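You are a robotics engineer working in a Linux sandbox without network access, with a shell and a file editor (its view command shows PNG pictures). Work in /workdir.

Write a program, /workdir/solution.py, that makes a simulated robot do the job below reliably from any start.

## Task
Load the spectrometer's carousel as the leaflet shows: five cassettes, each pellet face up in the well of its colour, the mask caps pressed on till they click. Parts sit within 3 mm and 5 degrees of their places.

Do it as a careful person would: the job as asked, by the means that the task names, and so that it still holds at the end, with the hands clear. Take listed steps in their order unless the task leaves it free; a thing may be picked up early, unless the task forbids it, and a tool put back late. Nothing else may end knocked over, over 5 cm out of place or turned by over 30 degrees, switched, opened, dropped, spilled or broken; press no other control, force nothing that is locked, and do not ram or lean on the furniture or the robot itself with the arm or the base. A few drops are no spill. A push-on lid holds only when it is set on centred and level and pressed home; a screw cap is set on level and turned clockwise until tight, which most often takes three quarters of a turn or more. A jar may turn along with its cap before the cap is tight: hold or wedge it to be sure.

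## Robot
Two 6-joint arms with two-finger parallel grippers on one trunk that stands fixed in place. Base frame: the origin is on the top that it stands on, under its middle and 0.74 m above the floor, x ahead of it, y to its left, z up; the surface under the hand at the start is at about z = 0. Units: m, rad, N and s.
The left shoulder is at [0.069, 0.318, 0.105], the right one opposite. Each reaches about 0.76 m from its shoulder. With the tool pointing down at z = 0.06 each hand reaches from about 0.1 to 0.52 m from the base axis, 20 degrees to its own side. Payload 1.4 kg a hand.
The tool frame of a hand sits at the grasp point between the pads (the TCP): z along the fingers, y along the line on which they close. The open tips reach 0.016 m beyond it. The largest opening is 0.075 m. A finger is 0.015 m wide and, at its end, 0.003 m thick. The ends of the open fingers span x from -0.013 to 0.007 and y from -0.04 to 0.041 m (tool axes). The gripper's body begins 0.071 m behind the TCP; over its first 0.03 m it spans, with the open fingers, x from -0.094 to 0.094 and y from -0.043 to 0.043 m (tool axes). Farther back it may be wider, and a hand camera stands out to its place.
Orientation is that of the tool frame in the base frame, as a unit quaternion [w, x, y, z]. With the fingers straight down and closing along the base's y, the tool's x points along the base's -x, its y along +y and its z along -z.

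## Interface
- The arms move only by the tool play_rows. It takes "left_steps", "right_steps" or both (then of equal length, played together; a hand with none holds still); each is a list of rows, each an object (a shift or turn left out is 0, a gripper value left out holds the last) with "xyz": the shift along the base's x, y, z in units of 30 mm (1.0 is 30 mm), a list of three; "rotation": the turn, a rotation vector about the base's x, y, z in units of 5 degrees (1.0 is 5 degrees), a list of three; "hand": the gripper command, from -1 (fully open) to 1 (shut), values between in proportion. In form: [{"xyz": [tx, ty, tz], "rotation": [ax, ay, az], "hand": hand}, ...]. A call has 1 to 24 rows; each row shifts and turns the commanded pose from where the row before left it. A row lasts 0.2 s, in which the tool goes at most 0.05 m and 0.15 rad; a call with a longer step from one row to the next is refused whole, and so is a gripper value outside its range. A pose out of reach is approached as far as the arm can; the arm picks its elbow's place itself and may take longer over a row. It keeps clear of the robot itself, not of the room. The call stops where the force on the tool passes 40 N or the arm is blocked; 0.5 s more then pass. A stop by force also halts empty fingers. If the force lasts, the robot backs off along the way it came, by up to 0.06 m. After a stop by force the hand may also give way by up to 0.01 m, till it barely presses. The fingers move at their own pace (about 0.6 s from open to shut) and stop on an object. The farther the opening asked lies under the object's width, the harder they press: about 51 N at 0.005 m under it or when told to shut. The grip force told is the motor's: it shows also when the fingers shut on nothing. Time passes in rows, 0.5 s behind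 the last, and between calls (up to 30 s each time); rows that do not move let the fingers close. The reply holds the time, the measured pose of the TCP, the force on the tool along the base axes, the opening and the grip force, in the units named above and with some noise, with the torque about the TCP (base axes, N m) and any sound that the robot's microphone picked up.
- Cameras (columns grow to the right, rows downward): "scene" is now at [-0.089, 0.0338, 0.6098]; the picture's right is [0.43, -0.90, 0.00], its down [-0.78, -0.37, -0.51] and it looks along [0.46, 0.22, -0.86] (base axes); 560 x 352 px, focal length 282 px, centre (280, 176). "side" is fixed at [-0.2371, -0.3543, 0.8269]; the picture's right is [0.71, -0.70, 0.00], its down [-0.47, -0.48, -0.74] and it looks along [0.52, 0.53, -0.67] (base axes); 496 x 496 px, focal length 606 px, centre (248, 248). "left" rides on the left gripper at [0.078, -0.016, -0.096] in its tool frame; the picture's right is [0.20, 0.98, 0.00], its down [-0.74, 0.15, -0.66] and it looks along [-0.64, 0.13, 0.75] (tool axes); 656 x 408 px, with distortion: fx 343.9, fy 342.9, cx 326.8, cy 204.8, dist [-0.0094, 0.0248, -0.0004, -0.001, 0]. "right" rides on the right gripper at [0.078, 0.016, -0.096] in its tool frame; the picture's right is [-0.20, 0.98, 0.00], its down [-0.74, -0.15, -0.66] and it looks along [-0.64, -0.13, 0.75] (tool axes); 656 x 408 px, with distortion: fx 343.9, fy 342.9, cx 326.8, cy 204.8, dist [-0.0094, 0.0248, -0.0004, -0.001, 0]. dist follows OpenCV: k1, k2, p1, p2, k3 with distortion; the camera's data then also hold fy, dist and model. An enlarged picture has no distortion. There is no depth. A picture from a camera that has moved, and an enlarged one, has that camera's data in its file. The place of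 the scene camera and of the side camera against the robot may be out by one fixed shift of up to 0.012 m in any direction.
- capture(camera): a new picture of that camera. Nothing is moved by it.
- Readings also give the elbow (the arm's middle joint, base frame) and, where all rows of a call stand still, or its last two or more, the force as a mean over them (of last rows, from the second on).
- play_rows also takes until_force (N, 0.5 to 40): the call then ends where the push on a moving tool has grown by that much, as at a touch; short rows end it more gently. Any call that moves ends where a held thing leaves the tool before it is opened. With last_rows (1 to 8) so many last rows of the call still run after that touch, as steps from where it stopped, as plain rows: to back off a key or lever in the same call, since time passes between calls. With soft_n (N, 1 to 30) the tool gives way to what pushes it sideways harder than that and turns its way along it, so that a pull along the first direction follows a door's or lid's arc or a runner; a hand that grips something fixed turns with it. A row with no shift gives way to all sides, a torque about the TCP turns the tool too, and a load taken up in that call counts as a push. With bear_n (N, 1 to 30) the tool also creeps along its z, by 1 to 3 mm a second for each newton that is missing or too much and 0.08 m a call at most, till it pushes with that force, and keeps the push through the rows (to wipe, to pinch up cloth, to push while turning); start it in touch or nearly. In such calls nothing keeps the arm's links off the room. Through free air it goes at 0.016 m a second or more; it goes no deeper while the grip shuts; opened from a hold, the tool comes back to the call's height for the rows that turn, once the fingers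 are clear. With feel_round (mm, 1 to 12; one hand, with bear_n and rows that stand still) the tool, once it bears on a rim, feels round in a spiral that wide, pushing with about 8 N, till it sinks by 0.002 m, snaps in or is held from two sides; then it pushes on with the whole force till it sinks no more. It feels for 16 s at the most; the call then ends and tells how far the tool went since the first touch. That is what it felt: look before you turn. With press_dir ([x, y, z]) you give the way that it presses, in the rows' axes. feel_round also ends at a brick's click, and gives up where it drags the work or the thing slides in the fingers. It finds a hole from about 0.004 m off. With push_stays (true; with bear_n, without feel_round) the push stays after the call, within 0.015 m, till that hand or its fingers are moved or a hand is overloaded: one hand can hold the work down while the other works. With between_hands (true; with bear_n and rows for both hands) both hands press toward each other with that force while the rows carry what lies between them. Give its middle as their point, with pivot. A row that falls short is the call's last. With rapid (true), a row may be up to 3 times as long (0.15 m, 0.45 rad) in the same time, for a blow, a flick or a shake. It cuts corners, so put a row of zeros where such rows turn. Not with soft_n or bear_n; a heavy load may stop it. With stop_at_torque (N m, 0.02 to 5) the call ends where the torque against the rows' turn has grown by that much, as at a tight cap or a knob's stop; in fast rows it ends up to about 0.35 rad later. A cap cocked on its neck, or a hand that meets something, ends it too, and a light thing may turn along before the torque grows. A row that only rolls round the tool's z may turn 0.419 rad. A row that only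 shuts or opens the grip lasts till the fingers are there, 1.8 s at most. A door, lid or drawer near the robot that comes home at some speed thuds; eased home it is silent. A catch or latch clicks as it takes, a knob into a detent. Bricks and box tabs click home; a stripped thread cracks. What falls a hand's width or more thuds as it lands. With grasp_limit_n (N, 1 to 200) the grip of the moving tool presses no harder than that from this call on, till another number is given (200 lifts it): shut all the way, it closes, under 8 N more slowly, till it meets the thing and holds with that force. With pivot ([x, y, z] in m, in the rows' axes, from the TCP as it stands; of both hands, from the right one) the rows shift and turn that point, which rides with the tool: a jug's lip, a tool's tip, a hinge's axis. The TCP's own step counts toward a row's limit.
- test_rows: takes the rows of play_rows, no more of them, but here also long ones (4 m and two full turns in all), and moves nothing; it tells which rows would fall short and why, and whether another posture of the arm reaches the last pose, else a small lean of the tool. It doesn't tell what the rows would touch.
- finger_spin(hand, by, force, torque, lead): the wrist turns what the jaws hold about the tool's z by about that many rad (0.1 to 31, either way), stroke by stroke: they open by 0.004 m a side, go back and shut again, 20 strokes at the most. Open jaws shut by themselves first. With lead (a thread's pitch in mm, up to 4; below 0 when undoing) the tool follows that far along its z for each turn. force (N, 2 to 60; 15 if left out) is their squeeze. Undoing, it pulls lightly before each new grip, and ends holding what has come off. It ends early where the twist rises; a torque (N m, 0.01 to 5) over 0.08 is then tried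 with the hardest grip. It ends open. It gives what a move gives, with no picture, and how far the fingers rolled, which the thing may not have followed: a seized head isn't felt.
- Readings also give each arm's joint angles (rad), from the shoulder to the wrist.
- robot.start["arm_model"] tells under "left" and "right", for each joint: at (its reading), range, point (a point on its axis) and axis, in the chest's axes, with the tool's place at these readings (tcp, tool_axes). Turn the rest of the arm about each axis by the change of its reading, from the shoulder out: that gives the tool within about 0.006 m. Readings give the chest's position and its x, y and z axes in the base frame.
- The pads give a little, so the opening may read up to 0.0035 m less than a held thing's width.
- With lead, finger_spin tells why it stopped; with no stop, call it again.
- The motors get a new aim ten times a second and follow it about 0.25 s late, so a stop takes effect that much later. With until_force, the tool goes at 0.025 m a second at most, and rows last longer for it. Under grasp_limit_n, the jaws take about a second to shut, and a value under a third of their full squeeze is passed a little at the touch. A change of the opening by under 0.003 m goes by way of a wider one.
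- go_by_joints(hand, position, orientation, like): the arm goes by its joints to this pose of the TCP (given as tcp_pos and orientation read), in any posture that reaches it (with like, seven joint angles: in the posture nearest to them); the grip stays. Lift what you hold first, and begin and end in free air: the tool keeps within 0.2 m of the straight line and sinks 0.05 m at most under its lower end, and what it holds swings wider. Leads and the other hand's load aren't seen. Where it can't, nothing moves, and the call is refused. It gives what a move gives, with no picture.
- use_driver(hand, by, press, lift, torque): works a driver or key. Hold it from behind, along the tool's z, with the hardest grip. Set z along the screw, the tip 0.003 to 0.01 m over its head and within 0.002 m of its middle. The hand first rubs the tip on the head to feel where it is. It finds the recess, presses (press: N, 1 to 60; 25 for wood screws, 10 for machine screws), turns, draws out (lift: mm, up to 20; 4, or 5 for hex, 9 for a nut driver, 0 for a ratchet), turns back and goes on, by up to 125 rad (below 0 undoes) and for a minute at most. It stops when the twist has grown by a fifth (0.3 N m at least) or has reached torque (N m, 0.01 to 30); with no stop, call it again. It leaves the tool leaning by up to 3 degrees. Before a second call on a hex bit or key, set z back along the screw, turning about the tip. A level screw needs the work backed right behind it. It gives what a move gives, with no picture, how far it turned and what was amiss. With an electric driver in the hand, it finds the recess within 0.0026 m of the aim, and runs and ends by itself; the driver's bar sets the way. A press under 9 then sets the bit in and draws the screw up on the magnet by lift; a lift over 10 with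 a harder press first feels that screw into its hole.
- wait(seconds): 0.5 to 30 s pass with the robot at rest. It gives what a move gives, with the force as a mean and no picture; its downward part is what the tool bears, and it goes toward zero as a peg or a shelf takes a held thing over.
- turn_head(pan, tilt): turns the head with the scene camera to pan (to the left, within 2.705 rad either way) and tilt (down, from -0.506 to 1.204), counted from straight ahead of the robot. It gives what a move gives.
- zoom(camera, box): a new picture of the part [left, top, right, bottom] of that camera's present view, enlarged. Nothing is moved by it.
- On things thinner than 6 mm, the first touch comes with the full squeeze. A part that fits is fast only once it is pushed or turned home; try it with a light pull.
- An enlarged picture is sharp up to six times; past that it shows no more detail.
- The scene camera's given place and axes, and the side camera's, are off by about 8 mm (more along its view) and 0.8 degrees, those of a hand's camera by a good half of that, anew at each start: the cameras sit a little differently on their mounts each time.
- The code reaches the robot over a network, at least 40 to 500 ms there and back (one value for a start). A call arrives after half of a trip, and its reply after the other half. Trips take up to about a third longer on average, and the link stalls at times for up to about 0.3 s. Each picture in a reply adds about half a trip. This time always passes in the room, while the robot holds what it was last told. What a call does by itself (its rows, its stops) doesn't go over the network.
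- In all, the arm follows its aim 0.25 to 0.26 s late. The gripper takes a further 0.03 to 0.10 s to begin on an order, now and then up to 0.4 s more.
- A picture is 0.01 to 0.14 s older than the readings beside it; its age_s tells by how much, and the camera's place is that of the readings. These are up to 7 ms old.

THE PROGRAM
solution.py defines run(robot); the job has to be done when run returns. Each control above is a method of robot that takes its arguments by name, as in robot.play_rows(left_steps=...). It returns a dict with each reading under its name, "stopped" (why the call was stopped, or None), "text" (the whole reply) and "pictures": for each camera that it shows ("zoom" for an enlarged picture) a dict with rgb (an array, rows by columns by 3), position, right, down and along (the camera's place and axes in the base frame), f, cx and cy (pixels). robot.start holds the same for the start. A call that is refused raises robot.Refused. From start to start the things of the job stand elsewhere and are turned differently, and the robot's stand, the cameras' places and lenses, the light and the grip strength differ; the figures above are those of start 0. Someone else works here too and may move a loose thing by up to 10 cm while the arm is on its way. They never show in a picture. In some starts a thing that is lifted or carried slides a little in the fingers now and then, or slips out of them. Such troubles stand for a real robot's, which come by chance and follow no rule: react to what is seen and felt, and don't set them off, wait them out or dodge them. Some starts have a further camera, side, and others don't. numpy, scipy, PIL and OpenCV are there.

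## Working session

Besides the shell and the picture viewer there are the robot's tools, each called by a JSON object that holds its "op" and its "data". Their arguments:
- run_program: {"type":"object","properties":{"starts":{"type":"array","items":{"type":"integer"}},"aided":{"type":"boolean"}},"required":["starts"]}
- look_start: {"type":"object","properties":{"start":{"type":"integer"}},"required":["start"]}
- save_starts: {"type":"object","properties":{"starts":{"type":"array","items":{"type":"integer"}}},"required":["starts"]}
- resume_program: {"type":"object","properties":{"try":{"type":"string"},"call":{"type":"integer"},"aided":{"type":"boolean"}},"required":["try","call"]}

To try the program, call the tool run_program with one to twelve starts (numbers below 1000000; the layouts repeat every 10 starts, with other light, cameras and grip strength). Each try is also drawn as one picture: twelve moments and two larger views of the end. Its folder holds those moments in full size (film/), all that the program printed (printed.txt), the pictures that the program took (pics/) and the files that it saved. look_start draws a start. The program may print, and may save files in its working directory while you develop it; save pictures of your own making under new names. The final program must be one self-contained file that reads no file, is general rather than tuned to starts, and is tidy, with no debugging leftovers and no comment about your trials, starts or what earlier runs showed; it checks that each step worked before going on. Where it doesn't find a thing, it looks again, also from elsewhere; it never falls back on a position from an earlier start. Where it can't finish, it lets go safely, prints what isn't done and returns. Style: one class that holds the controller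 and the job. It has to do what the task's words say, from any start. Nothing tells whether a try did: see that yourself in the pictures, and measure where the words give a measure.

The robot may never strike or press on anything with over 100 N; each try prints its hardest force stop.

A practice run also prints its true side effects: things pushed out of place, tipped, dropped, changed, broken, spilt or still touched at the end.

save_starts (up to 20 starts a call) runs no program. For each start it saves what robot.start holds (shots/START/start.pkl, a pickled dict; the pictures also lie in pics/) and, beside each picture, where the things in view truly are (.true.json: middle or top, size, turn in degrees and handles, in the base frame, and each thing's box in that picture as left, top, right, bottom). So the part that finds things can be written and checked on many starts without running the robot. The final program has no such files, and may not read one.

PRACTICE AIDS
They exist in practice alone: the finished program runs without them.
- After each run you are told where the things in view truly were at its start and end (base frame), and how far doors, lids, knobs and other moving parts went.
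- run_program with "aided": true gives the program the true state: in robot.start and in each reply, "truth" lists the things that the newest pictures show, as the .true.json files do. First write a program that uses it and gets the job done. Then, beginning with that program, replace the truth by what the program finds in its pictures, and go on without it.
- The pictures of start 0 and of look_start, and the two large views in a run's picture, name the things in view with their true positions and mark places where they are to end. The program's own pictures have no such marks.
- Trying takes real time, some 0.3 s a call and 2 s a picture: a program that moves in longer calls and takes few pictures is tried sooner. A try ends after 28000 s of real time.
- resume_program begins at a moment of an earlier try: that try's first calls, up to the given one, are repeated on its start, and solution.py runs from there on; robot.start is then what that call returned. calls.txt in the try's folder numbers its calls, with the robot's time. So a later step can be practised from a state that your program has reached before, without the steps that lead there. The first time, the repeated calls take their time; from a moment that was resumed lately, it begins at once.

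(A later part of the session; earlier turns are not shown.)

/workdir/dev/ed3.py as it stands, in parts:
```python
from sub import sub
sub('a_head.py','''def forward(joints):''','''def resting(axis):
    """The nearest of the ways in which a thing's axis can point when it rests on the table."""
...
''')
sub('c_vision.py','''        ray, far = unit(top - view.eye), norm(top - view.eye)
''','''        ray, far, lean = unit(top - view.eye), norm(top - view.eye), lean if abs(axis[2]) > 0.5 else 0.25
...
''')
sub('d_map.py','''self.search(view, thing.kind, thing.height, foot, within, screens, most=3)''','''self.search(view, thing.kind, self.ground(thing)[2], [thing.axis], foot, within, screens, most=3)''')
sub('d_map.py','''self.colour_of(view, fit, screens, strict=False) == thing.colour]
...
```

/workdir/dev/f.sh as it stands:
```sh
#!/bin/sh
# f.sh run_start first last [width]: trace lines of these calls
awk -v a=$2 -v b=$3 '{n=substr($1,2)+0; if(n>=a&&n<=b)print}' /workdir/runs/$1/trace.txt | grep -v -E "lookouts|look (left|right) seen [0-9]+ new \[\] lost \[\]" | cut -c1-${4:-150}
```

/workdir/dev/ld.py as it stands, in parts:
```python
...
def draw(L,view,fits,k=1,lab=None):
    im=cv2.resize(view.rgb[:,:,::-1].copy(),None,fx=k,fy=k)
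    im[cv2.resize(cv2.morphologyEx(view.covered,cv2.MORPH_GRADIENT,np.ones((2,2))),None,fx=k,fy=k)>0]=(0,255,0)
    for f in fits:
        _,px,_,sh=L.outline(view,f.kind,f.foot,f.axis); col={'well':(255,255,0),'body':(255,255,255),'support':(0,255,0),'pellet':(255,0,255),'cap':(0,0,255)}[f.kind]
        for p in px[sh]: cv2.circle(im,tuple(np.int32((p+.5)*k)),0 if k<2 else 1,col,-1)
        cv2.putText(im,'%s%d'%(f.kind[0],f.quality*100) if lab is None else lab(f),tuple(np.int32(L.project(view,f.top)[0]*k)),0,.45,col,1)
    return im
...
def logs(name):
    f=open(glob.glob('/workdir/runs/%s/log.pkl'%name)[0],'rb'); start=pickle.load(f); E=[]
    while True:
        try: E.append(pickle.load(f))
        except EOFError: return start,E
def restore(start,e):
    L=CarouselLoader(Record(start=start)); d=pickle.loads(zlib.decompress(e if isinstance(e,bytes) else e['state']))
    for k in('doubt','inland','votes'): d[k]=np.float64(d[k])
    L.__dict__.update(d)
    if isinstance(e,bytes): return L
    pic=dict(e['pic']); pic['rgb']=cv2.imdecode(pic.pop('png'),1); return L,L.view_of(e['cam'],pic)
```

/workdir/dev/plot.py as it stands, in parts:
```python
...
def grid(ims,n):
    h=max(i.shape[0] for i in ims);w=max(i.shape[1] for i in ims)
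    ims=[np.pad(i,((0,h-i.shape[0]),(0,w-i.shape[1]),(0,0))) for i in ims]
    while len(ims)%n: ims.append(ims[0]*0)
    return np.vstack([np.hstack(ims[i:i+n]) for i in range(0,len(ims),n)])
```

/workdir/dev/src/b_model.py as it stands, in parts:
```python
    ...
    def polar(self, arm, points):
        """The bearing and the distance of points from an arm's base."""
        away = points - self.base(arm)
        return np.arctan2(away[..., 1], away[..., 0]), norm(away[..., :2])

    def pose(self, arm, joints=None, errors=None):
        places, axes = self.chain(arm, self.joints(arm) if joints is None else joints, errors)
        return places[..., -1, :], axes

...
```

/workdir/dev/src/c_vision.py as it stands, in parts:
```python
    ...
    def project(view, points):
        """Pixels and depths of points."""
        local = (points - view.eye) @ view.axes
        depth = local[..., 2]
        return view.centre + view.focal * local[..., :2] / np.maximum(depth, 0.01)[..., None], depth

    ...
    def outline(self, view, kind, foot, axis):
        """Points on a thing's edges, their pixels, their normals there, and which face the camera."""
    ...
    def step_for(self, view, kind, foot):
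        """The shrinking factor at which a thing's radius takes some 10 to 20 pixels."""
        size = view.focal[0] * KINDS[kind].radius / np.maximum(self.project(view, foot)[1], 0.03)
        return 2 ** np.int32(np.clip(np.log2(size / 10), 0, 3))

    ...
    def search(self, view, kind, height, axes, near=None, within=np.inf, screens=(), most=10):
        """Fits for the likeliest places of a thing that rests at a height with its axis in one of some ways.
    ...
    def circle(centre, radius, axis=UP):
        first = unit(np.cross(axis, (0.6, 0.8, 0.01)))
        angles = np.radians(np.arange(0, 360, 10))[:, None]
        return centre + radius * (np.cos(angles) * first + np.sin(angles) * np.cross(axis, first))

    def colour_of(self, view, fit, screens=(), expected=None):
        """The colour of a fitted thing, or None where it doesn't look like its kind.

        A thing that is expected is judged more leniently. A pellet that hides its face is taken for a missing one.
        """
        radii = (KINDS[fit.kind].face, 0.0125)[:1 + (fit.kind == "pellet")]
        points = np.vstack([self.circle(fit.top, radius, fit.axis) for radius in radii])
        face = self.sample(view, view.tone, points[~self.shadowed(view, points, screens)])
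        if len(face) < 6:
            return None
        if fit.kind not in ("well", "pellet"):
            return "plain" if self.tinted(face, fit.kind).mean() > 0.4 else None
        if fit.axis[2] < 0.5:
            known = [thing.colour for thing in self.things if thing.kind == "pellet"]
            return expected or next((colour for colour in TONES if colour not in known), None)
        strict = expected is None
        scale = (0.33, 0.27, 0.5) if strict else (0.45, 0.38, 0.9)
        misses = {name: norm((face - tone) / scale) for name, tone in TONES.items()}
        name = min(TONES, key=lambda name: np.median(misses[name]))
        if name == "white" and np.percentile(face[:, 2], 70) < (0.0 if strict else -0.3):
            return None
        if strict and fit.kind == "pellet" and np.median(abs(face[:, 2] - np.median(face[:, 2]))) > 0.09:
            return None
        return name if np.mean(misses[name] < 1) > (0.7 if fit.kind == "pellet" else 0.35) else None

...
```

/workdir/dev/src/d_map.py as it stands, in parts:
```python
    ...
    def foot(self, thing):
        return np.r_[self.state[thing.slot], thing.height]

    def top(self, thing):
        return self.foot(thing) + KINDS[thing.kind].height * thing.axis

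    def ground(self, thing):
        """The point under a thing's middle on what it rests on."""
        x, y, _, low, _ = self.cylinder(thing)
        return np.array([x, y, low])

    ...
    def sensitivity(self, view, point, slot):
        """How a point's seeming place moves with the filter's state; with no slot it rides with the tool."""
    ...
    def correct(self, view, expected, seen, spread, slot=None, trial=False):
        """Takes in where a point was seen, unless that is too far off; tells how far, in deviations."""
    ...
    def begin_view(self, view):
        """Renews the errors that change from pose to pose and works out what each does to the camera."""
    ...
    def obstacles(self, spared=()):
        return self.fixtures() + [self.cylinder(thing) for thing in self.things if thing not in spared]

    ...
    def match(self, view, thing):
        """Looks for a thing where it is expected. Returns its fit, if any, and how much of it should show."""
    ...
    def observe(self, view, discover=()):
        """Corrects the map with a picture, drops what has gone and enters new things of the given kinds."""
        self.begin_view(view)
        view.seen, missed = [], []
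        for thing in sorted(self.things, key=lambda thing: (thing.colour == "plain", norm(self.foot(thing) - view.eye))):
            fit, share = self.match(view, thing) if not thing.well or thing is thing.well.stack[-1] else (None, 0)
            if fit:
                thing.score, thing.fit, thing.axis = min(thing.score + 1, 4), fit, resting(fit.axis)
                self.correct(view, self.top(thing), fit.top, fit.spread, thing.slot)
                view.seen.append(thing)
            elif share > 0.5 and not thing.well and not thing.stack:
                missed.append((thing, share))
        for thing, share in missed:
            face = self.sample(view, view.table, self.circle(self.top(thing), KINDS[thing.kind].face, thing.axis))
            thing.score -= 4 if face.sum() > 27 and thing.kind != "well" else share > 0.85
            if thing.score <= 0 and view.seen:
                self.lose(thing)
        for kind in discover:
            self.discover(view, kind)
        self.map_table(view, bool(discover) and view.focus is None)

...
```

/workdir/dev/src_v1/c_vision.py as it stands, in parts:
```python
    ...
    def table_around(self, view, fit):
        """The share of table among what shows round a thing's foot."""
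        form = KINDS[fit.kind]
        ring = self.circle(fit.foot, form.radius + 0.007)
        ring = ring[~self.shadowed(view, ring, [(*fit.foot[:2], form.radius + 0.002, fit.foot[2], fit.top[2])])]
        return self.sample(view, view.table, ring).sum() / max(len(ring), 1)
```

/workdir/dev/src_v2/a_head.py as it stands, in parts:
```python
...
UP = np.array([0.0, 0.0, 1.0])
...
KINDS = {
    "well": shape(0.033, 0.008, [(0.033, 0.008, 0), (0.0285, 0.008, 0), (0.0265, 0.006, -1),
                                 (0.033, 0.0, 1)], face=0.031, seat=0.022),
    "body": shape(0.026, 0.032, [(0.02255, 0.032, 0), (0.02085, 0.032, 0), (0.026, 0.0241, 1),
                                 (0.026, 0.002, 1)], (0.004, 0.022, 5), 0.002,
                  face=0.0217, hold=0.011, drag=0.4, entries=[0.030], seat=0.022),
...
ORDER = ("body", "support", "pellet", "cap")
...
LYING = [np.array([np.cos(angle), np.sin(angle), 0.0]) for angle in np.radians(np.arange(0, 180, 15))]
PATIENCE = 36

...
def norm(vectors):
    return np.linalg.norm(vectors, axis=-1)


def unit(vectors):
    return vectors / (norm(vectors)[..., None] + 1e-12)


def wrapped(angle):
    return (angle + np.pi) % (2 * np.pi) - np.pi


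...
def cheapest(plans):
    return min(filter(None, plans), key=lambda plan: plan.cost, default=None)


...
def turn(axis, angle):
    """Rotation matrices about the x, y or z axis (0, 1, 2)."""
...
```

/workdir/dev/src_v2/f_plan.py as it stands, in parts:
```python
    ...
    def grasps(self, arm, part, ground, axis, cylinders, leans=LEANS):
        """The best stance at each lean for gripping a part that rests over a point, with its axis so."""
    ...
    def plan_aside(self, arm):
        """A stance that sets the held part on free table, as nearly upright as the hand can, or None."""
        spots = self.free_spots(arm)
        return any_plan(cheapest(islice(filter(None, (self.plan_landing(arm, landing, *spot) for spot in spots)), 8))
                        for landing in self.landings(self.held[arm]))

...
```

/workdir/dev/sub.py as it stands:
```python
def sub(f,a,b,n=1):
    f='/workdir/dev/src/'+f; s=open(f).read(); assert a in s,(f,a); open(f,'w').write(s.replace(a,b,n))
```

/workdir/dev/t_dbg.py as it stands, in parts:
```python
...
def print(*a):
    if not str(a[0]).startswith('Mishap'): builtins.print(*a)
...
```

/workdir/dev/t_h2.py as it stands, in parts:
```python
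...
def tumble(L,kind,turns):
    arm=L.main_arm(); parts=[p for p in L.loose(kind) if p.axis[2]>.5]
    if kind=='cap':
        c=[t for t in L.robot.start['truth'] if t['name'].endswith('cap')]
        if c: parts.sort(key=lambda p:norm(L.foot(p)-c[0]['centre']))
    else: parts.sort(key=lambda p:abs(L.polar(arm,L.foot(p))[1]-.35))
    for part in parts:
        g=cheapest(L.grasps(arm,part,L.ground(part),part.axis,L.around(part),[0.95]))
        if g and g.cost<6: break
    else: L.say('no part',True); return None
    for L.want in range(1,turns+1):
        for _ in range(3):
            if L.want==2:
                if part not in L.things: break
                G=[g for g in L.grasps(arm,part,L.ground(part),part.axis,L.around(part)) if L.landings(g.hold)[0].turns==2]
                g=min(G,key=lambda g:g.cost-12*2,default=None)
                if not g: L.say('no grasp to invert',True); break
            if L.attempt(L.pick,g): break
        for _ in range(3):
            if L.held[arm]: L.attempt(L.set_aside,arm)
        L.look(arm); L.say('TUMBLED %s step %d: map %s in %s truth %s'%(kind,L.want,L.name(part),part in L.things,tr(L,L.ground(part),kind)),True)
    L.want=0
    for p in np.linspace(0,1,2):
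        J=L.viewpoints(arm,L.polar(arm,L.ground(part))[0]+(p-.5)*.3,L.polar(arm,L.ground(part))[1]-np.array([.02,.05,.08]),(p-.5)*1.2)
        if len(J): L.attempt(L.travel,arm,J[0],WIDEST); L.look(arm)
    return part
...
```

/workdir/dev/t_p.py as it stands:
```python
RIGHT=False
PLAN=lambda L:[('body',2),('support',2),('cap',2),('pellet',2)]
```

View /tmp/a.png

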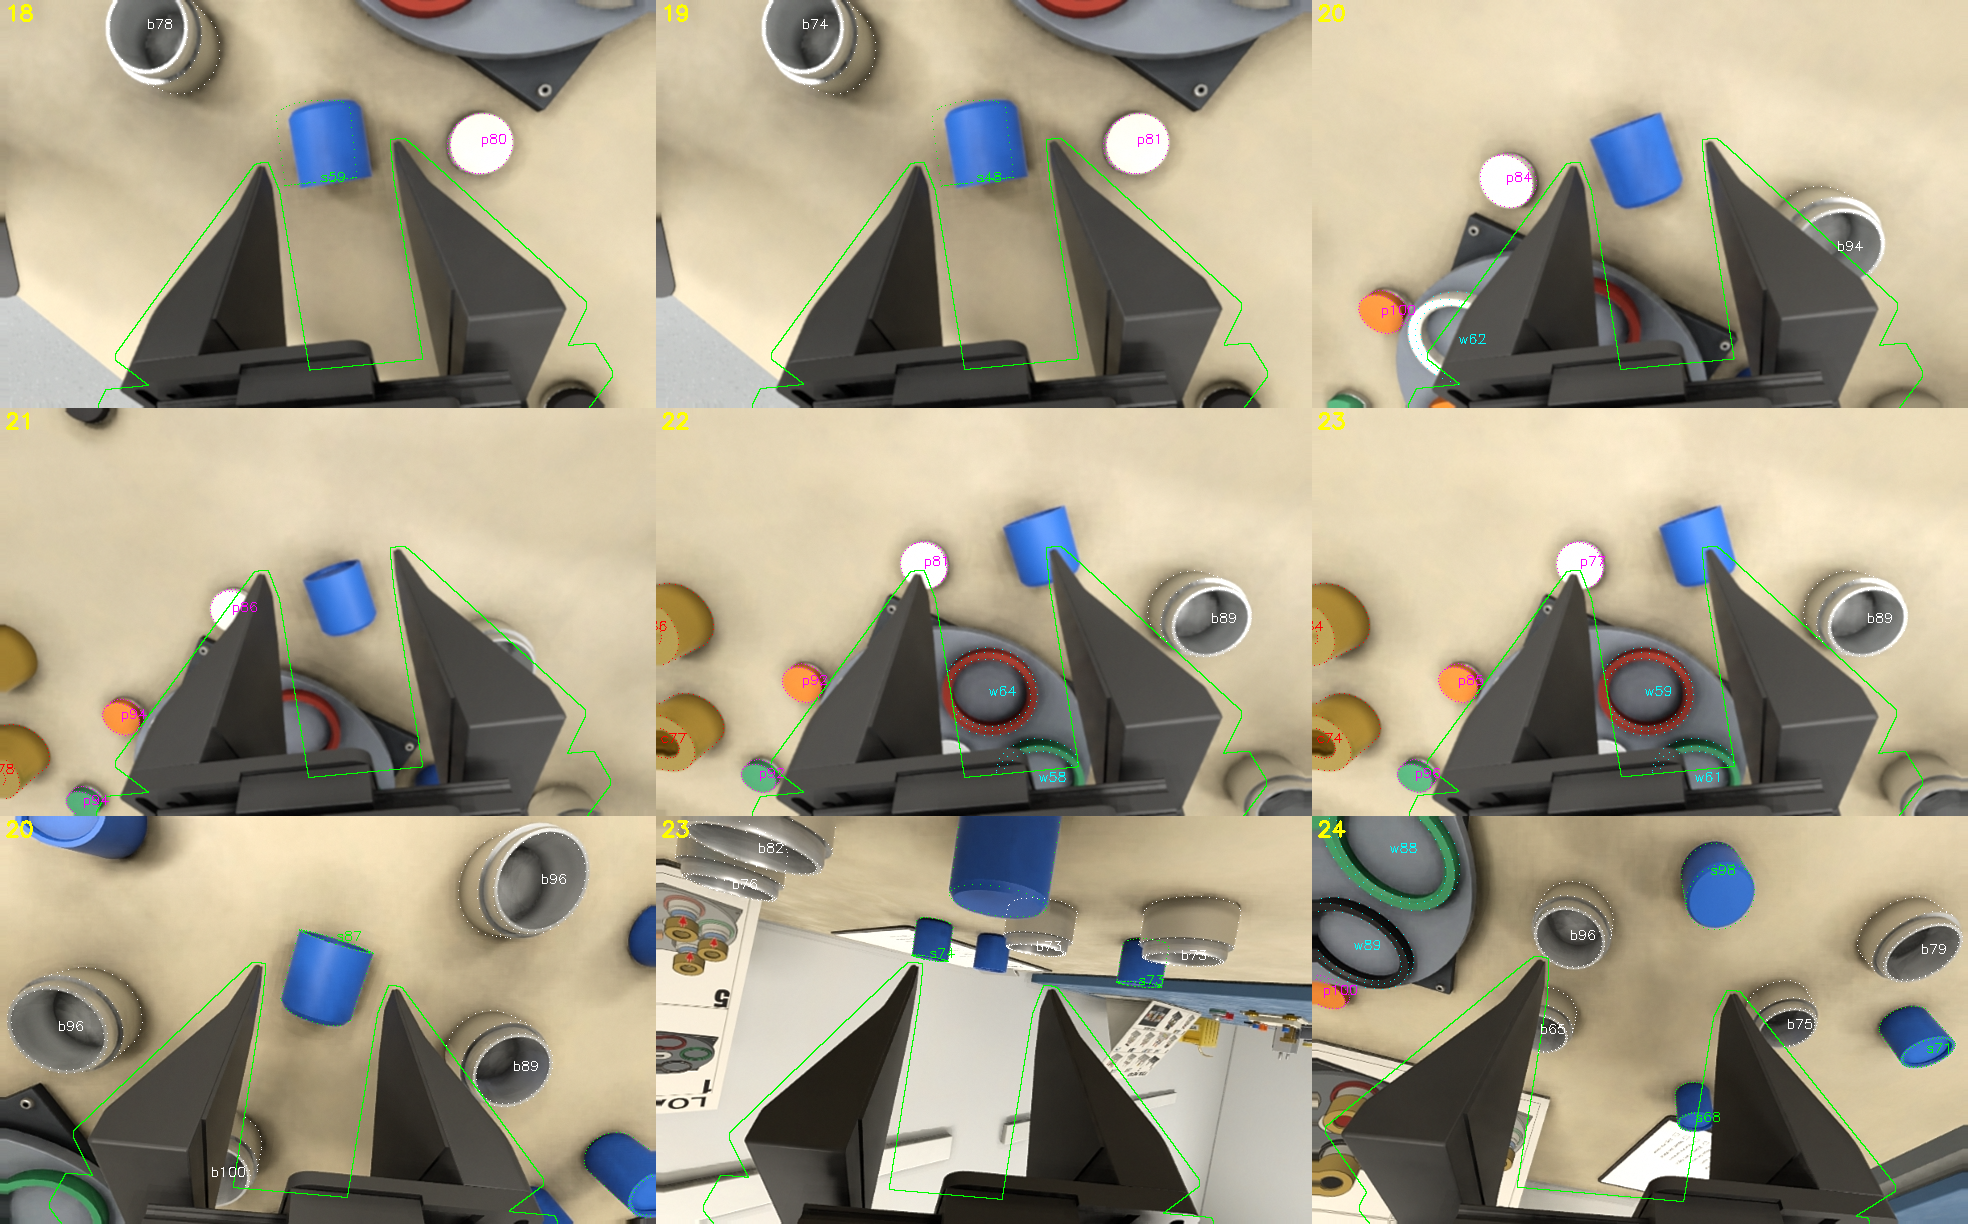

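```bash
cd /workdir/dev; export OMP_NUM_THREADS=1 OPENBLAS_NUM_THREADS=1; cat > tl.py <<'E'
from ld import *
start,E=logs('028_start10'); L,v=restore(start,E[15]); L.observe(v); arm='left'; L.things=[t for t in L.things if t.kind=='well']
np.set_printoptions(precision=2)
g=np.array([.25,.58,0]); cyl=L.obstacles(); b=L.polar(arm,g)[0]; a=turn(2,b)[:,0]
for kind in ORDER:
    part=Record(kind=kind,colour='plain',failures=0)
    for nm,ax in(('up',UP),('out',a),('in',-a),('side',np.cross(UP,a)),('down',-UP)):
        G=L.grasps(arm,part,g,ax,cyl); best=cheapest(G); s=''
        if best and nm!='up':
            L.held[arm]=best.hold; p=L.plan_aside(arm); L.held[arm]=None
            s='best %.1f hold.lean %.2f -> %s'%(best.cost,best.hold.lean,p and 'axis %s fall %.2f lean %.2f'%(p.axis,p.fall,np.arccos(-L.pose(arm,p.joints)[1][2,2])))
        le=[np.arccos(-L.pose(arm,x.joints)[1][2,2]) for x in G]
        print(kind,nm,len(G),'leans %.2f..%.2f'%(min([wrapped(x.hold.lean) for x in G] or [0]),max([x.hold.lean for x in G] or [0])),s)
E
python tl.py
```

```text
body up 15 leans -0.60..0.80 
body out 13 leans 1.27..2.47 best 2.5 hold.lean 1.27 -> axis [0. 0. 1.] fall 0.37 lean 0.90
body in 13 leans -1.87..-0.67 best 0.6 hold.lean -0.67 -> axis [0. 0. 1.] fall 0.07 lean 0.60
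body side 32 leans -2.17..2.47 best 1.5 hold.lean 0.97 -> axis [0. 0. 1.] fall 0.07 lean 0.90
body down 15 leans -3.14..3.04 best 13.1 hold.lean 2.54 -> axis [-0.78  0.63 -0.  ] fall 0.07 lean 0.90
support up 17 leans -0.60..1.00 
support out 14 leans 1.17..2.47 best 2.3 hold.lean 1.17 -> axis [0. 0. 1.] fall 0.27 lean 0.90
support in 14 leans -1.97..-0.67 best 0.6 hold.lean -0.67 -> axis [0. 0. 1.] fall 0.07 lean 0.60
support side 32 leans -2.17..2.47 best 1.5 hold.lean 0.97 -> axis [0. 0. 1.] fall 0.07 lean 0.90
support down 17 leans -3.14..3.04 best 12.1 hold.lean -2.14 -> axis [ 0.78 -0.63 -0.  ] fall 0.00 lean 0.57
pellet up 15 leans -0.60..0.80 
pellet out 13 leans 1.17..2.37 best 2.2 hold.lean 1.17 -> axis [0. 0. 1.] fall 0.37 lean 0.80
pellet in 13 leans -1.97..-0.77 best 1.4 hold.lean -0.77 -> axis [0. 0. 1.] fall 0.17 lean 0.60
pellet side 30 leans -2.17..2.37 best 1.5 hold.lean 0.97 -> axis [0. 0. 1.] fall 0.17 lean 0.80
pellet down 15 leans -3.14..3.04 best 13.1 hold.lean 2.54 -> axis [-0.78  0.63 -0.  ] fall 0.07 lean 0.90
cap up 16 leans -0.60..0.90 
cap out 13 leans 1.27..2.47 best 2.5 hold.lean 1.27 -> axis [0. 0. 1.] fall 0.37 lean 0.90
cap in 13 leans -1.87..-0.67 best 0.6 hold.lean -0.67 -> axis [0. 0. 1.] fall 0.07 lean 0.60
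cap side 32 leans -2.17..2.47 best 1.5 hold.lean 0.97 -> axis [0. 0. 1.] fall 0.07 lean 0.90
cap down 16 leans -3.14..3.04 best 12.6 hold.lean -2.24 -> axis [ 0.78 -0.63 -0.  ] fall 0.07 lean 0.60
```

```bash
cd /workdir/dev; export OMP_NUM_THREADS=1 OPENBLAS_NUM_THREADS=1; python - <<'E'
from sub import sub
sub('../t_h2.py','[0.95]','[0.8,0.9,-0.6]')
sub('../t_h2.py','g.cost<6','g.cost<7')
sub('d_map.py','''            fit, share = self.match(view, thing) if not''','''            self.spread[thing.slot, thing.slot] += np.eye(2) * (ROLLING * norm(thing.axis[:2])) ** 2
            fit, share = self.match(view, thing) if not''')
sub('a_head.py','PATIENCE = 36','ROLLING = 0.006\nPATIENCE = 36')
sub('c_vision.py','''        radii = (KINDS[fit.kind].face, 0.0125)[:1 + (fit.kind == "pellet")]
        points = np.vstack([self.circle(fit.top, radius, fit.axis) for radius in radii])
''','''        form = KINDS[fit.kind]
        radii = (form.face, 0.0125)[:1 + (fit.kind == "pellet")]
        points = np.vstack([self.circle(fit.top, radius, fit.axis) for radius in radii])
        if fit.axis[2] < 0.5:
            points = self.circle((fit.top + fit.foot) / 2, form.height / 3, unit(view.eye - fit.top))
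''')
E
./build.sh t_dbg.py t_h2.py t_p.py
```

```text
1885 ../solution.py
```

{"op": "run_program", "data": {"starts": [10,19], "aided": true}}

```text
start 10: the program ran to its end; ended at 218 s after 112 calls; force stops 0; side effects: none; picture: runs/029_start10/film.png
truly, at the start (base frame, m): cassette body middle [0.195, 0.449, 0.016], turned 84.0 degrees; pellet support middle [0.309, 0.548, 0.02], turned -110.0 degrees; red ore pellet middle [0.114, 0.092, 0.006], turned -127.0 degrees; cassette body middle [0.311, 0.653, 0.016], turned -99.0 degrees; pellet support middle [0.454, 0.652, 0.02], turned -24.0 degrees; white ore pellet middle [0.342, -0.016, 0.006], turned -166.0 degrees; cassette body middle [0.219, 0.687, 0.016], turned -163.0 degrees; pellet support middle [0.114, 0.51, 0.02], turned 167.0 degrees; orange ore pellet middle [0.449, 0.301, 0.006], turned -168.0 degrees; cassette body middle [0.304, 0.471, 0.016], turned -119.0 degrees; pellet support middle [0.433, 0.72, 0.02], turned 152.0 degrees; black ore pellet middle [0.242, 0.046, 0.006], turned 112.0 degrees; cassette body middle [0.399, 0.473, 0.016], turned 77.0 degrees; pellet support middle [0.281, 0.769, 0.02], turned 156.0 degrees; green ore pellet middle [0.314, 0.178, 0.006], turned 65.0 degrees; mask cap middle [0.145, 0.175, 0.015], turned 150.0 degrees
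truly, at the end (base frame, m): cassette body middle [0.195, 0.449, 0.016], turned 84.0 degrees; pellet support middle [0.211, 0.553, 0.02], turned 50.0 degrees; red ore pellet middle [0.114, 0.092, 0.006], turned -127.0 degrees; cassette body middle [0.311, 0.653, 0.016], turned -99.0 degrees; pellet support middle [0.454, 0.652, 0.02], turned -24.0 degrees; white ore pellet middle [0.342, -0.016, 0.006], turned -166.0 degrees; cassette body middle [0.219, 0.687, 0.016], turned -163.0 degrees; pellet support middle [0.114, 0.51, 0.02], turned 167.0 degrees; orange ore pellet middle [0.449, 0.301, 0.006], turned -168.0 degrees; cassette body middle [0.304, 0.471, 0.016], turned -119.0 degrees; pellet support middle [0.433, 0.72, 0.02], turned 152.0 degrees; black ore pellet middle [0.242, 0.046, 0.006], turned 112.0 degrees; cassette body middle [0.035, 0.562, 0.016], turned 135.0 degrees; pellet support middle [0.281, 0.769, 0.02], turned 156.0 degrees; green ore pellet middle [0.314, 0.178, 0.006], turned 65.0 degrees; mask cap middle [0.145, 0.175, 0.015], turned 150.0 degrees
[64 v19] TUMBLED body step 1: map body[231.2 592.7]~[-0.8  0.6 -0. ] in True truth [211. 586.  26.] tilt 90
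[90 v24] TUMBLED body step 2: map body[ 30.3 570. ]~[-0. -0. -1.] in True truth [ 35. 562.  16.] tilt 180
ing.kind, self.ground(thing)[2], [thing.axis], foot, within, screens, most=3)
            ~~~~~~~~~~~^^^^^^^^^^^^^^^^^^^^^^^^^^^^^^^^^^^^^^^^^^^^^^^^^^^^^^^^^^^^^^^^^^^^^^^^^^^^^^^^^^^^^^
  File "solution.py", line 543, in search
    score[tried] = np.concatenate([self.agreement(view, kind, batch, axis, step, use) for batch in batches])
                                   ~~~~~~~~~~~~~~^^^^^^^^^^^^^^^^^^^^^^^^^^^^^^^^^^^^
  File "solution.py", line 450, in agreement
    shown = shown & use
            ~~~~~~^~~~~
ValueError: operands could not be broadcast together with shapes (448,71) (107,)

start 19: the program ran to its end; ended at 199 s after 95 calls; force stops 0; side effects: none; picture: runs/029_start19/film.png
truly, at the start (base frame, m): cassette body middle [0.239, -0.263, 0.016], turned 149.0 degrees; pellet support middle [0.219, 0.138, 0.02], turned 23.0 degrees; red ore pellet middle [0.678, -0.571, 0.006], turned -56.0 degrees; cassette body middle [0.207, -0.1, 0.016], turned -57.0 degrees; pellet support middle [0.37, -0.086, 0.02], turned -95.0 degrees; white ore pellet middle [0.401, -0.348, 0.006], turned -28.0 degrees; cassette body middle [0.416, 0.006, 0.016], turned -19.0 degrees; pellet support middle [0.297, -0.154, 0.02], turned 31.0 degrees; orange ore pellet middle [0.529, -0.29, 0.006], turned -101.0 degrees; cassette body middle [0.114, 0.115, 0.016], turned -51.0 degrees; pellet support middle [0.541, -0.131, 0.02], turned 22.0 degrees; black ore pellet middle [0.434, -0.505, 0.006], turned 132.0 degrees; cassette body middle [0.283, 0.084, 0.016], turned -135.0 degrees; pellet support middle [0.139, 0.023, 0.02], turned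 -152.0 degrees; green ore pellet middle [0.614, -0.217, 0.006], turned 161.0 degrees; mask cap middle [0.536, -0.552, 0.015], turned 150.0 degrees
truly, at the end (base frame, m): cassette body middle [0.239, -0.263, 0.016], turned 149.0 degrees; pellet support middle [0.219, 0.138, 0.02], turned 23.0 degrees; red ore pellet middle [0.678, -0.571, 0.006], turned -56.0 degrees; cassette body middle [0.207, -0.1, 0.016], turned -57.0 degrees; pellet support middle [0.316, -0.386, 0.02], turned 169.0 degrees; white ore pellet middle [0.401, -0.348, 0.006], turned -28.0 degrees; cassette body middle [0.416, 0.006, 0.016], turned -19.0 degrees; pellet support middle [0.297, -0.154, 0.02], turned 31.0 degrees; orange ore pellet middle [0.529, -0.29, 0.006], turned -101.0 degrees; cassette body middle [0.114, 0.115, 0.016], turned -51.0 degrees; pellet support middle [0.541, -0.131, 0.02], turned 22.0 degrees; black ore pellet middle [0.434, -0.505, 0.006], turned 132.0 degrees; cassette body middle [0.283, 0.084, 0.016], turned -135.0 degrees; pellet support middle [0.139, 0.023, 0.02], turned -152.0 degrees; green ore pellet middle [0.614, -0.217, 0.006], turned 161.0 degrees; mask cap middle [0.536, -0.552, 0.015], turned 150.0 degrees
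[66 v21] TUMBLED body step 1: map body[112.4 110.5] in False truth [114. 115.  16.] tilt 0
[67 v22] TUMBLED body step 2: map body[112.4 110.4] in False truth [114. 115.  16.] tilt 0
ing.kind, self.ground(thing)[2], [thing.axis], foot, within, screens, most=3)
            ~~~~~~~~~~~^^^^^^^^^^^^^^^^^^^^^^^^^^^^^^^^^^^^^^^^^^^^^^^^^^^^^^^^^^^^^^^^^^^^^^^^^^^^^^^^^^^^^^
  File "solution.py", line 543, in search
    score[tried] = np.concatenate([self.agreement(view, kind, batch, axis, step, use) for batch in batches])
                                   ~~~~~~~~~~~~~~^^^^^^^^^^^^^^^^^^^^^^^^^^^^^^^^^^^^
  File "solution.py", line 450, in agreement
    shown = shown & use
            ~~~~~~^~~~~
ValueError: operands could not be broadcast together with shapes (484,71) (107,)
```

```bash
cd /workdir/dev; export OMP_NUM_THREADS=1 OPENBLAS_NUM_THREADS=1; ./f.sh 029_start19 45 66 170 | grep -v settle | head -8; cat > crop.py <<'E'
"""crop.py run:view:name ... : enlarged crops round fallen things, with fits"""
from ld import *
ims=[]; cache={}
for a in sys.argv[1:]:
    run,ks,name=a.split(':')
    if run not in cache: cache[run]=logs(run)
    start,E=cache[run]
    for k in map(int,ks.split(',')):
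        e=E[k-1]; L,v=restore(start,e); T=[t for t in e['truth'] if t['name'].endswith(name)]
        M=[t for t in L.things if t.kind==name and t.axis[2]<.5]; L.observe(v)
        T=[t for t in T if t['tilt']>20]
        c=np.array(T[0]['centre']) if T else L.ground(M[0])+.015*UP if M else None
        if c is None: continue
        p,d=L.project(v,c); h=v.focal[0]*.05/d; K=160/h; A=np.float32([[K,0,160-K*p[0]],[0,K,160-K*p[1]]]); im=cv2.warpAffine(v.rgb[:,:,::-1].copy(),A,(320,320),flags=cv2.INTER_CUBIC); s=''
        for t in v.seen:
            if t.kind==name and norm((L.ground(t)-c)[:2])<.04:
                _,px,_,sh=L.outline(v,name,t.fit.foot,t.fit.axis); s='q%.2f'%t.fit.quality
                for q in px[sh]: cv2.circle(im,tuple(np.int32(np.round((q-p)*K+160))),1,(0,0,255),-1)
        cv2.putText(im,'%d %s %s'%(k,T[0]['tilt'] if T else '',s),(3,15),0,.5,(0,255,255),1); ims.append(im)
cv2.imwrite('/tmp/a.png',grid(ims,min(5,len(ims))))
E
python crop.py 029_start10:18,19,20,23,24,25,26:body 028_start10:24,25:support
```

```text
[45 v15]   base [0.8 1.5 3.4] off [ 0.9  0.1  0.   1.5  3.8 -2.1] mount [-2.1  2.8 -1.2]
[45 v15] PICK right body[112.9 108.6] cost 0.8 lean 0.80 open 66 q [ 79.   8. 131.  -5. -13.  -7.]
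[56 v18] RECOVER RuntimeError: a body isn't where it was
[57 v18] PICK right body[112.2 110.8] cost 0.8 lean 0.79 open 66 q [ 79.   8. 131.  -5. -13.  -7.]
[60 v19] RECOVER RuntimeError: a body isn't where it was
[61 v19] PICK right body[112.2 110.8] cost 0.8 lean 0.79 open 66 q [ 79.   8. 131.  -5. -13.  -7.]
[64 v20] RECOVER RuntimeError: a body isn't where it was
[66 v21] TUMBLED body step 1: map body[112.4 110.5] in False truth [114. 115.  16.] tilt 0
```

View /tmp/a.png

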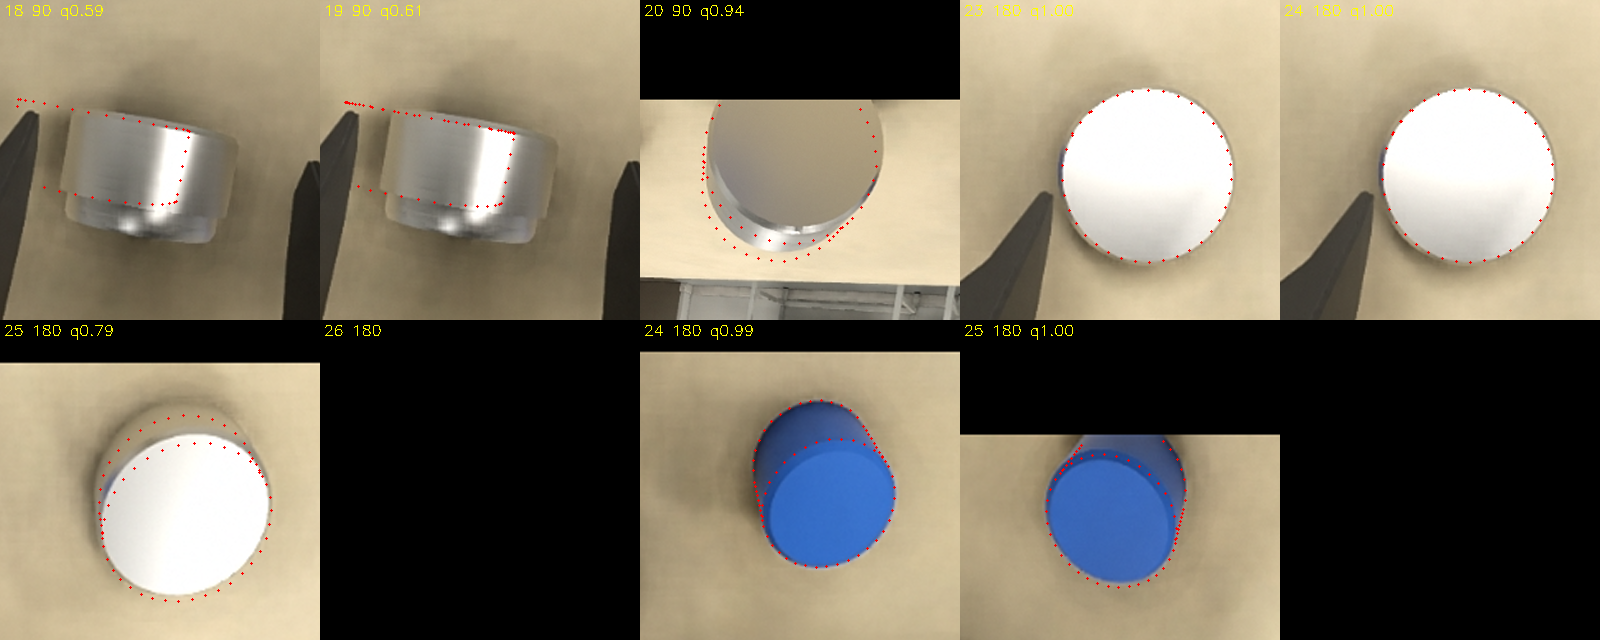

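```bash
cd /workdir/dev; export OMP_NUM_THREADS=1 OPENBLAS_NUM_THREADS=1; python tv.py 029_start19 16 17 18 -k body 2>&1 | cut -c1-150
```

```text
16 body plain [112.8 109.6   0. ] shown 0.97 share 0.97 ('q 0.23', 'plain', array([-4.3, -2.9,  0.6]), 's 1.4')
17 body plain [113.  109.1   0. ] shown 0.84 share 0.84 ('q 0.23', 'plain', array([-1.8, -3.3,  1.4]), 's 1.0')
17 body plain [281.8  79.1   0. ] shown 0.27 share 0.27 ('q 0.80', 'plain', array([-1.6,  3.7,  5.3]), 's 3.0')
18 body plain [112.2 110.8   0. ] shown 1.00 share 0.87 ('q 0.34', 'plain', array([-1.3, -5.2,  4.4]), 's 4.2')
```

View /tmp/a.png

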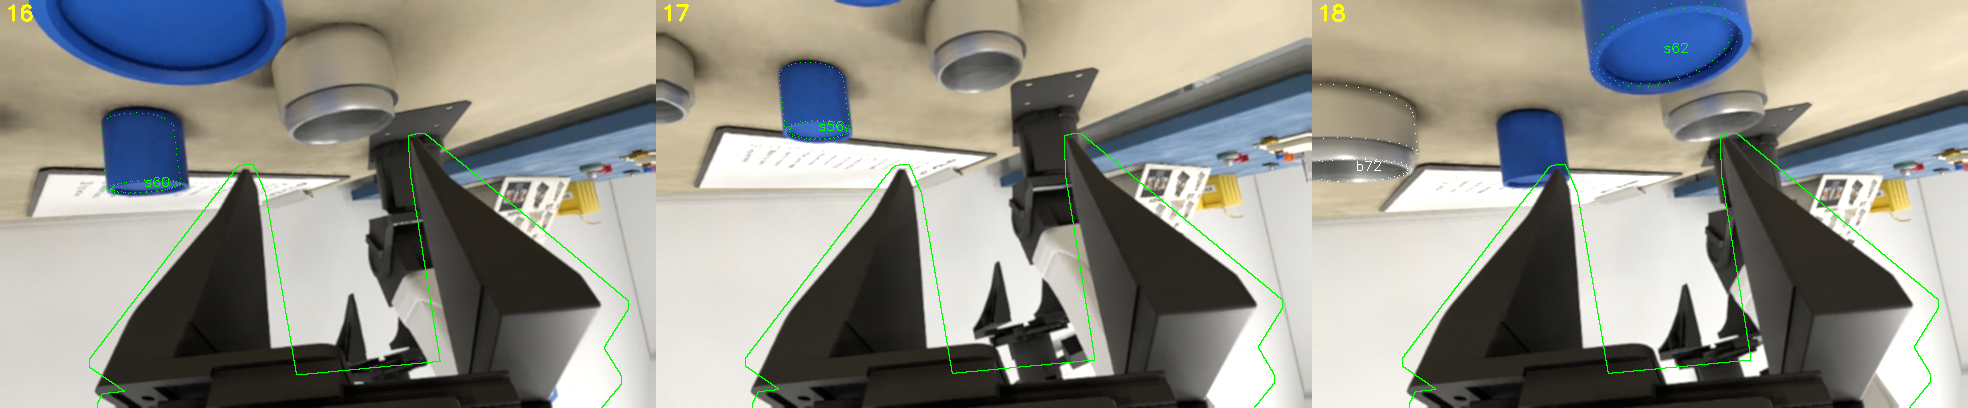

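```bash
cd /workdir/dev; export OMP_NUM_THREADS=1 OPENBLAS_NUM_THREADS=1; cat > pv.py <<'E'
"""pv.py run view...: predicted outlines before the update, and best search fits"""
from ld import *
start,E=logs(sys.argv[1]); ims=[]
for i in map(int,sys.argv[2:]):
    L,v=restore(start,E[i-1]); L.begin_view(v); F=[]
    for x in L.things:
        if L.outline(v,x.kind,L.foot(x),x.axis)[3].mean()>.5 and norm(L.foot(x)-v.eye)<.3:
            F.append(Record(kind=x.kind,foot=L.foot(x),top=L.top(x),axis=x.axis,quality=0))
            rows=L.sensitivity(v,L.top(x),x.slot); u=3*np.sqrt(np.linalg.eigvalsh(v.axes[:,:2].T@rows@L.spread@rows.T@v.axes[:,:2])[1]); d=L.project(v,L.top(x))[1]
            S=L.search(v,x.kind,L.ground(x)[2],[x.axis],L.foot(x),.03,(),5)
            print(i,x.kind,'unsure %.1fmm %.1fpx step %d'%(u*1e3,u*v.focal[0]/d,L.step_for(v,x.kind,L.foot(x))),[('%.2f'%f.quality,(f.top-L.top(x))*1e3,'s%.1f'%L.correct(v,L.top(x),f.top,f.spread,x.slot,True)) for f in S[:3]])
    ims.append(draw(L,v,F))
cv2.imwrite('/tmp/a.png',grid(ims,min(3,len(ims))))
E
python pv.py 029_start19 16 17 18 | sed 's/array//g'
```

```text
16 support unsure 24.0mm 46.5px step 2 [('0.63', ([-8.1, 13.4,  5.5]), 's2.3')]
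16 body unsure 10.9mm 26.2px step 4 [('0.59', ([-5.5, 10.6,  7.7]), 's3.4'), ('0.39', ([ -9.1, -27.5,  -2.5]), 's6.7'), ('0.29', ([-6.2,  6.2, -1.6]), 's3.0')]
17 support unsure 5.7mm 8.3px step 2 [('0.56', ([ -7.3, -10.2,   0.6]), 's3.5')]
17 body unsure 9.8mm 18.7px step 4 [('0.53', ([-5.6, 10.1,  4.5]), 's4.7')]
18 support unsure 9.0mm 37.8px step 4 [('0.62', ([-3.4,  9.5, -0.2]), 's3.5')]
18 support unsure 4.2mm 6.6px step 2 [('0.85', ([-6.2, -7.4,  2.9]), 's3.5'), ('0.24', ([-24.4,  14.2,  -0.8]), 's15.2')]
18 body unsure 9.5mm 19.0px step 4 [('0.55', ([-6.7, 19.9,  1.8]), 's6.3'), ('0.28', ([ 0. , -7.4, -0.3]), 's2.2'), ('0.26', ([ 14.1, -19.5,   1.7]), 's8.2')]
18 body unsure 23.5mm 51.9px step 4 [('0.60', ([ 5.9, 14. ,  1.3]), 's2.2'), ('0.23', ([-24.8,  -7.8,   2.2]), 's3.1')]
```

View /tmp/a.png

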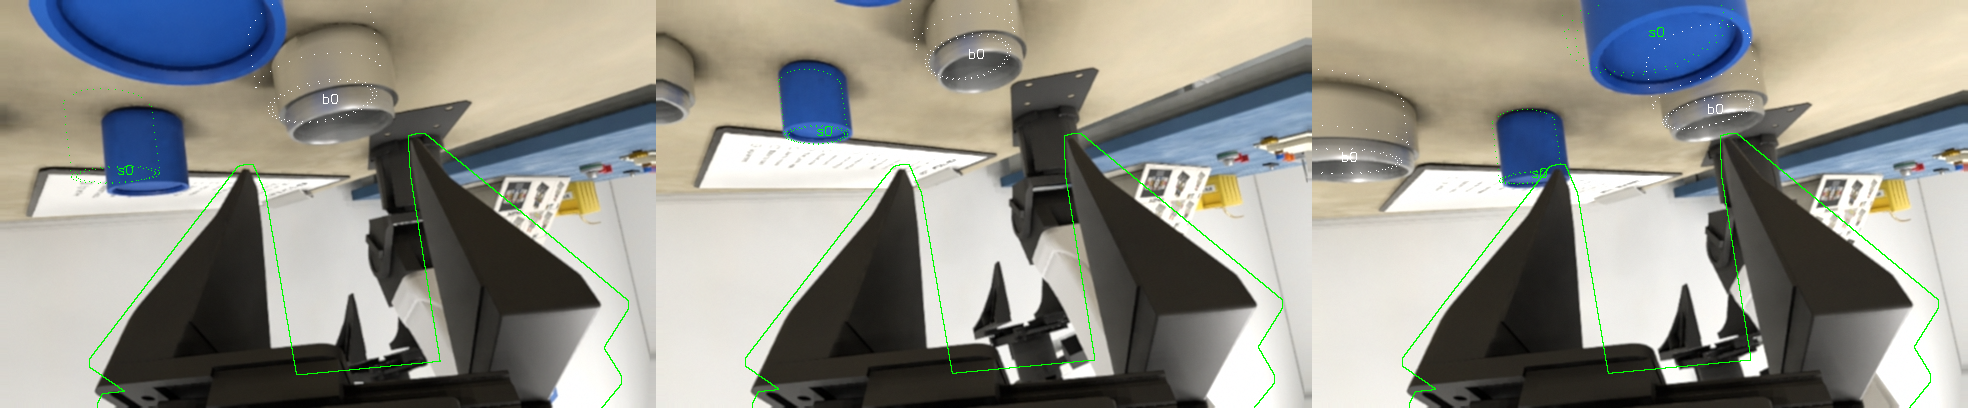

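```bash
cd /workdir/dev; export OMP_NUM_THREADS=1 OPENBLAS_NUM_THREADS=1; cat > ms.py <<'E'
"""ms.py run view...: the sequence of matches"""
from ld import *
start,E=logs(sys.argv[1])
for i in map(int,sys.argv[2:]):
    L,v=restore(start,E[i-1]); m=L.match; fit0=L.fit; col=L.colour_of
    def fit(*a,**k):
        f=fit0(*a,**k); F.append(f); return f
    def match(view,x):
        global F; F=[]; t=L.top(x); f,s=m(view,x)
        if F: print(i,x.kind,L.foot(x)*1e3,'share %.2f'%s,'CHOSEN q%.2f'%f.quality if f else 'none',[('%.2f'%g.quality,(g.top-t)*1e3,'s%.1f'%L.correct(v,t,g.top,g.spread,x.slot,True),col(v,g,(),x.colour)) for g in F if g])
        return f,s
    L.match=match; L.fit=fit; L.observe(v)
E
python ms.py 029_start19 16 17 | sed 's/array//g'
```

```text
16 body [112.9 108.6   0. ] share 0.00 none [('0.22', ([-4.8,  4.1, -0.7]), 's2.1', 'plain'), ('0.47', ([-4.7, 26.1,  2.9]), 's6.7', 'plain'), ('0.39', ([ -9.1, -27.5,  -2.5]), 's6.7', None), ('0.29', ([-6.2,  6.2, -1.6]), 's3.0', 'plain')]
16 support [224.6 133.9   0. ] share 0.00 CHOSEN q0.61 [('0.20', ([-4.8, -4.5,  2.1]), 's1.0', 'plain'), ('0.61', ([ 5.5, 30.7,  1.4]), 's3.5', 'plain'), ('0.55', ([ 3.9, 38. ,  0.5]), 's4.3', 'plain'), ('0.42', ([-33.6,  50.8,  -0.3]), 's7.5', None)]
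17 body [112.8 109.6   0. ] share 0.86 none [('0.24', ([-3. , -3.9,  0.5]), 's1.2', 'plain'), ('0.53', ([-5.6, 10.1,  4.5]), 's4.7', 'plain')]
17 support [226.1 156.5   0. ] share 0.00 CHOSEN q0.56 [('0.73', ([-12.4, -20. ,   6.6]), 's5.1', 'plain'), ('0.56', ([ -7.3, -10.2,   0.6]), 's3.5', 'plain')]
```

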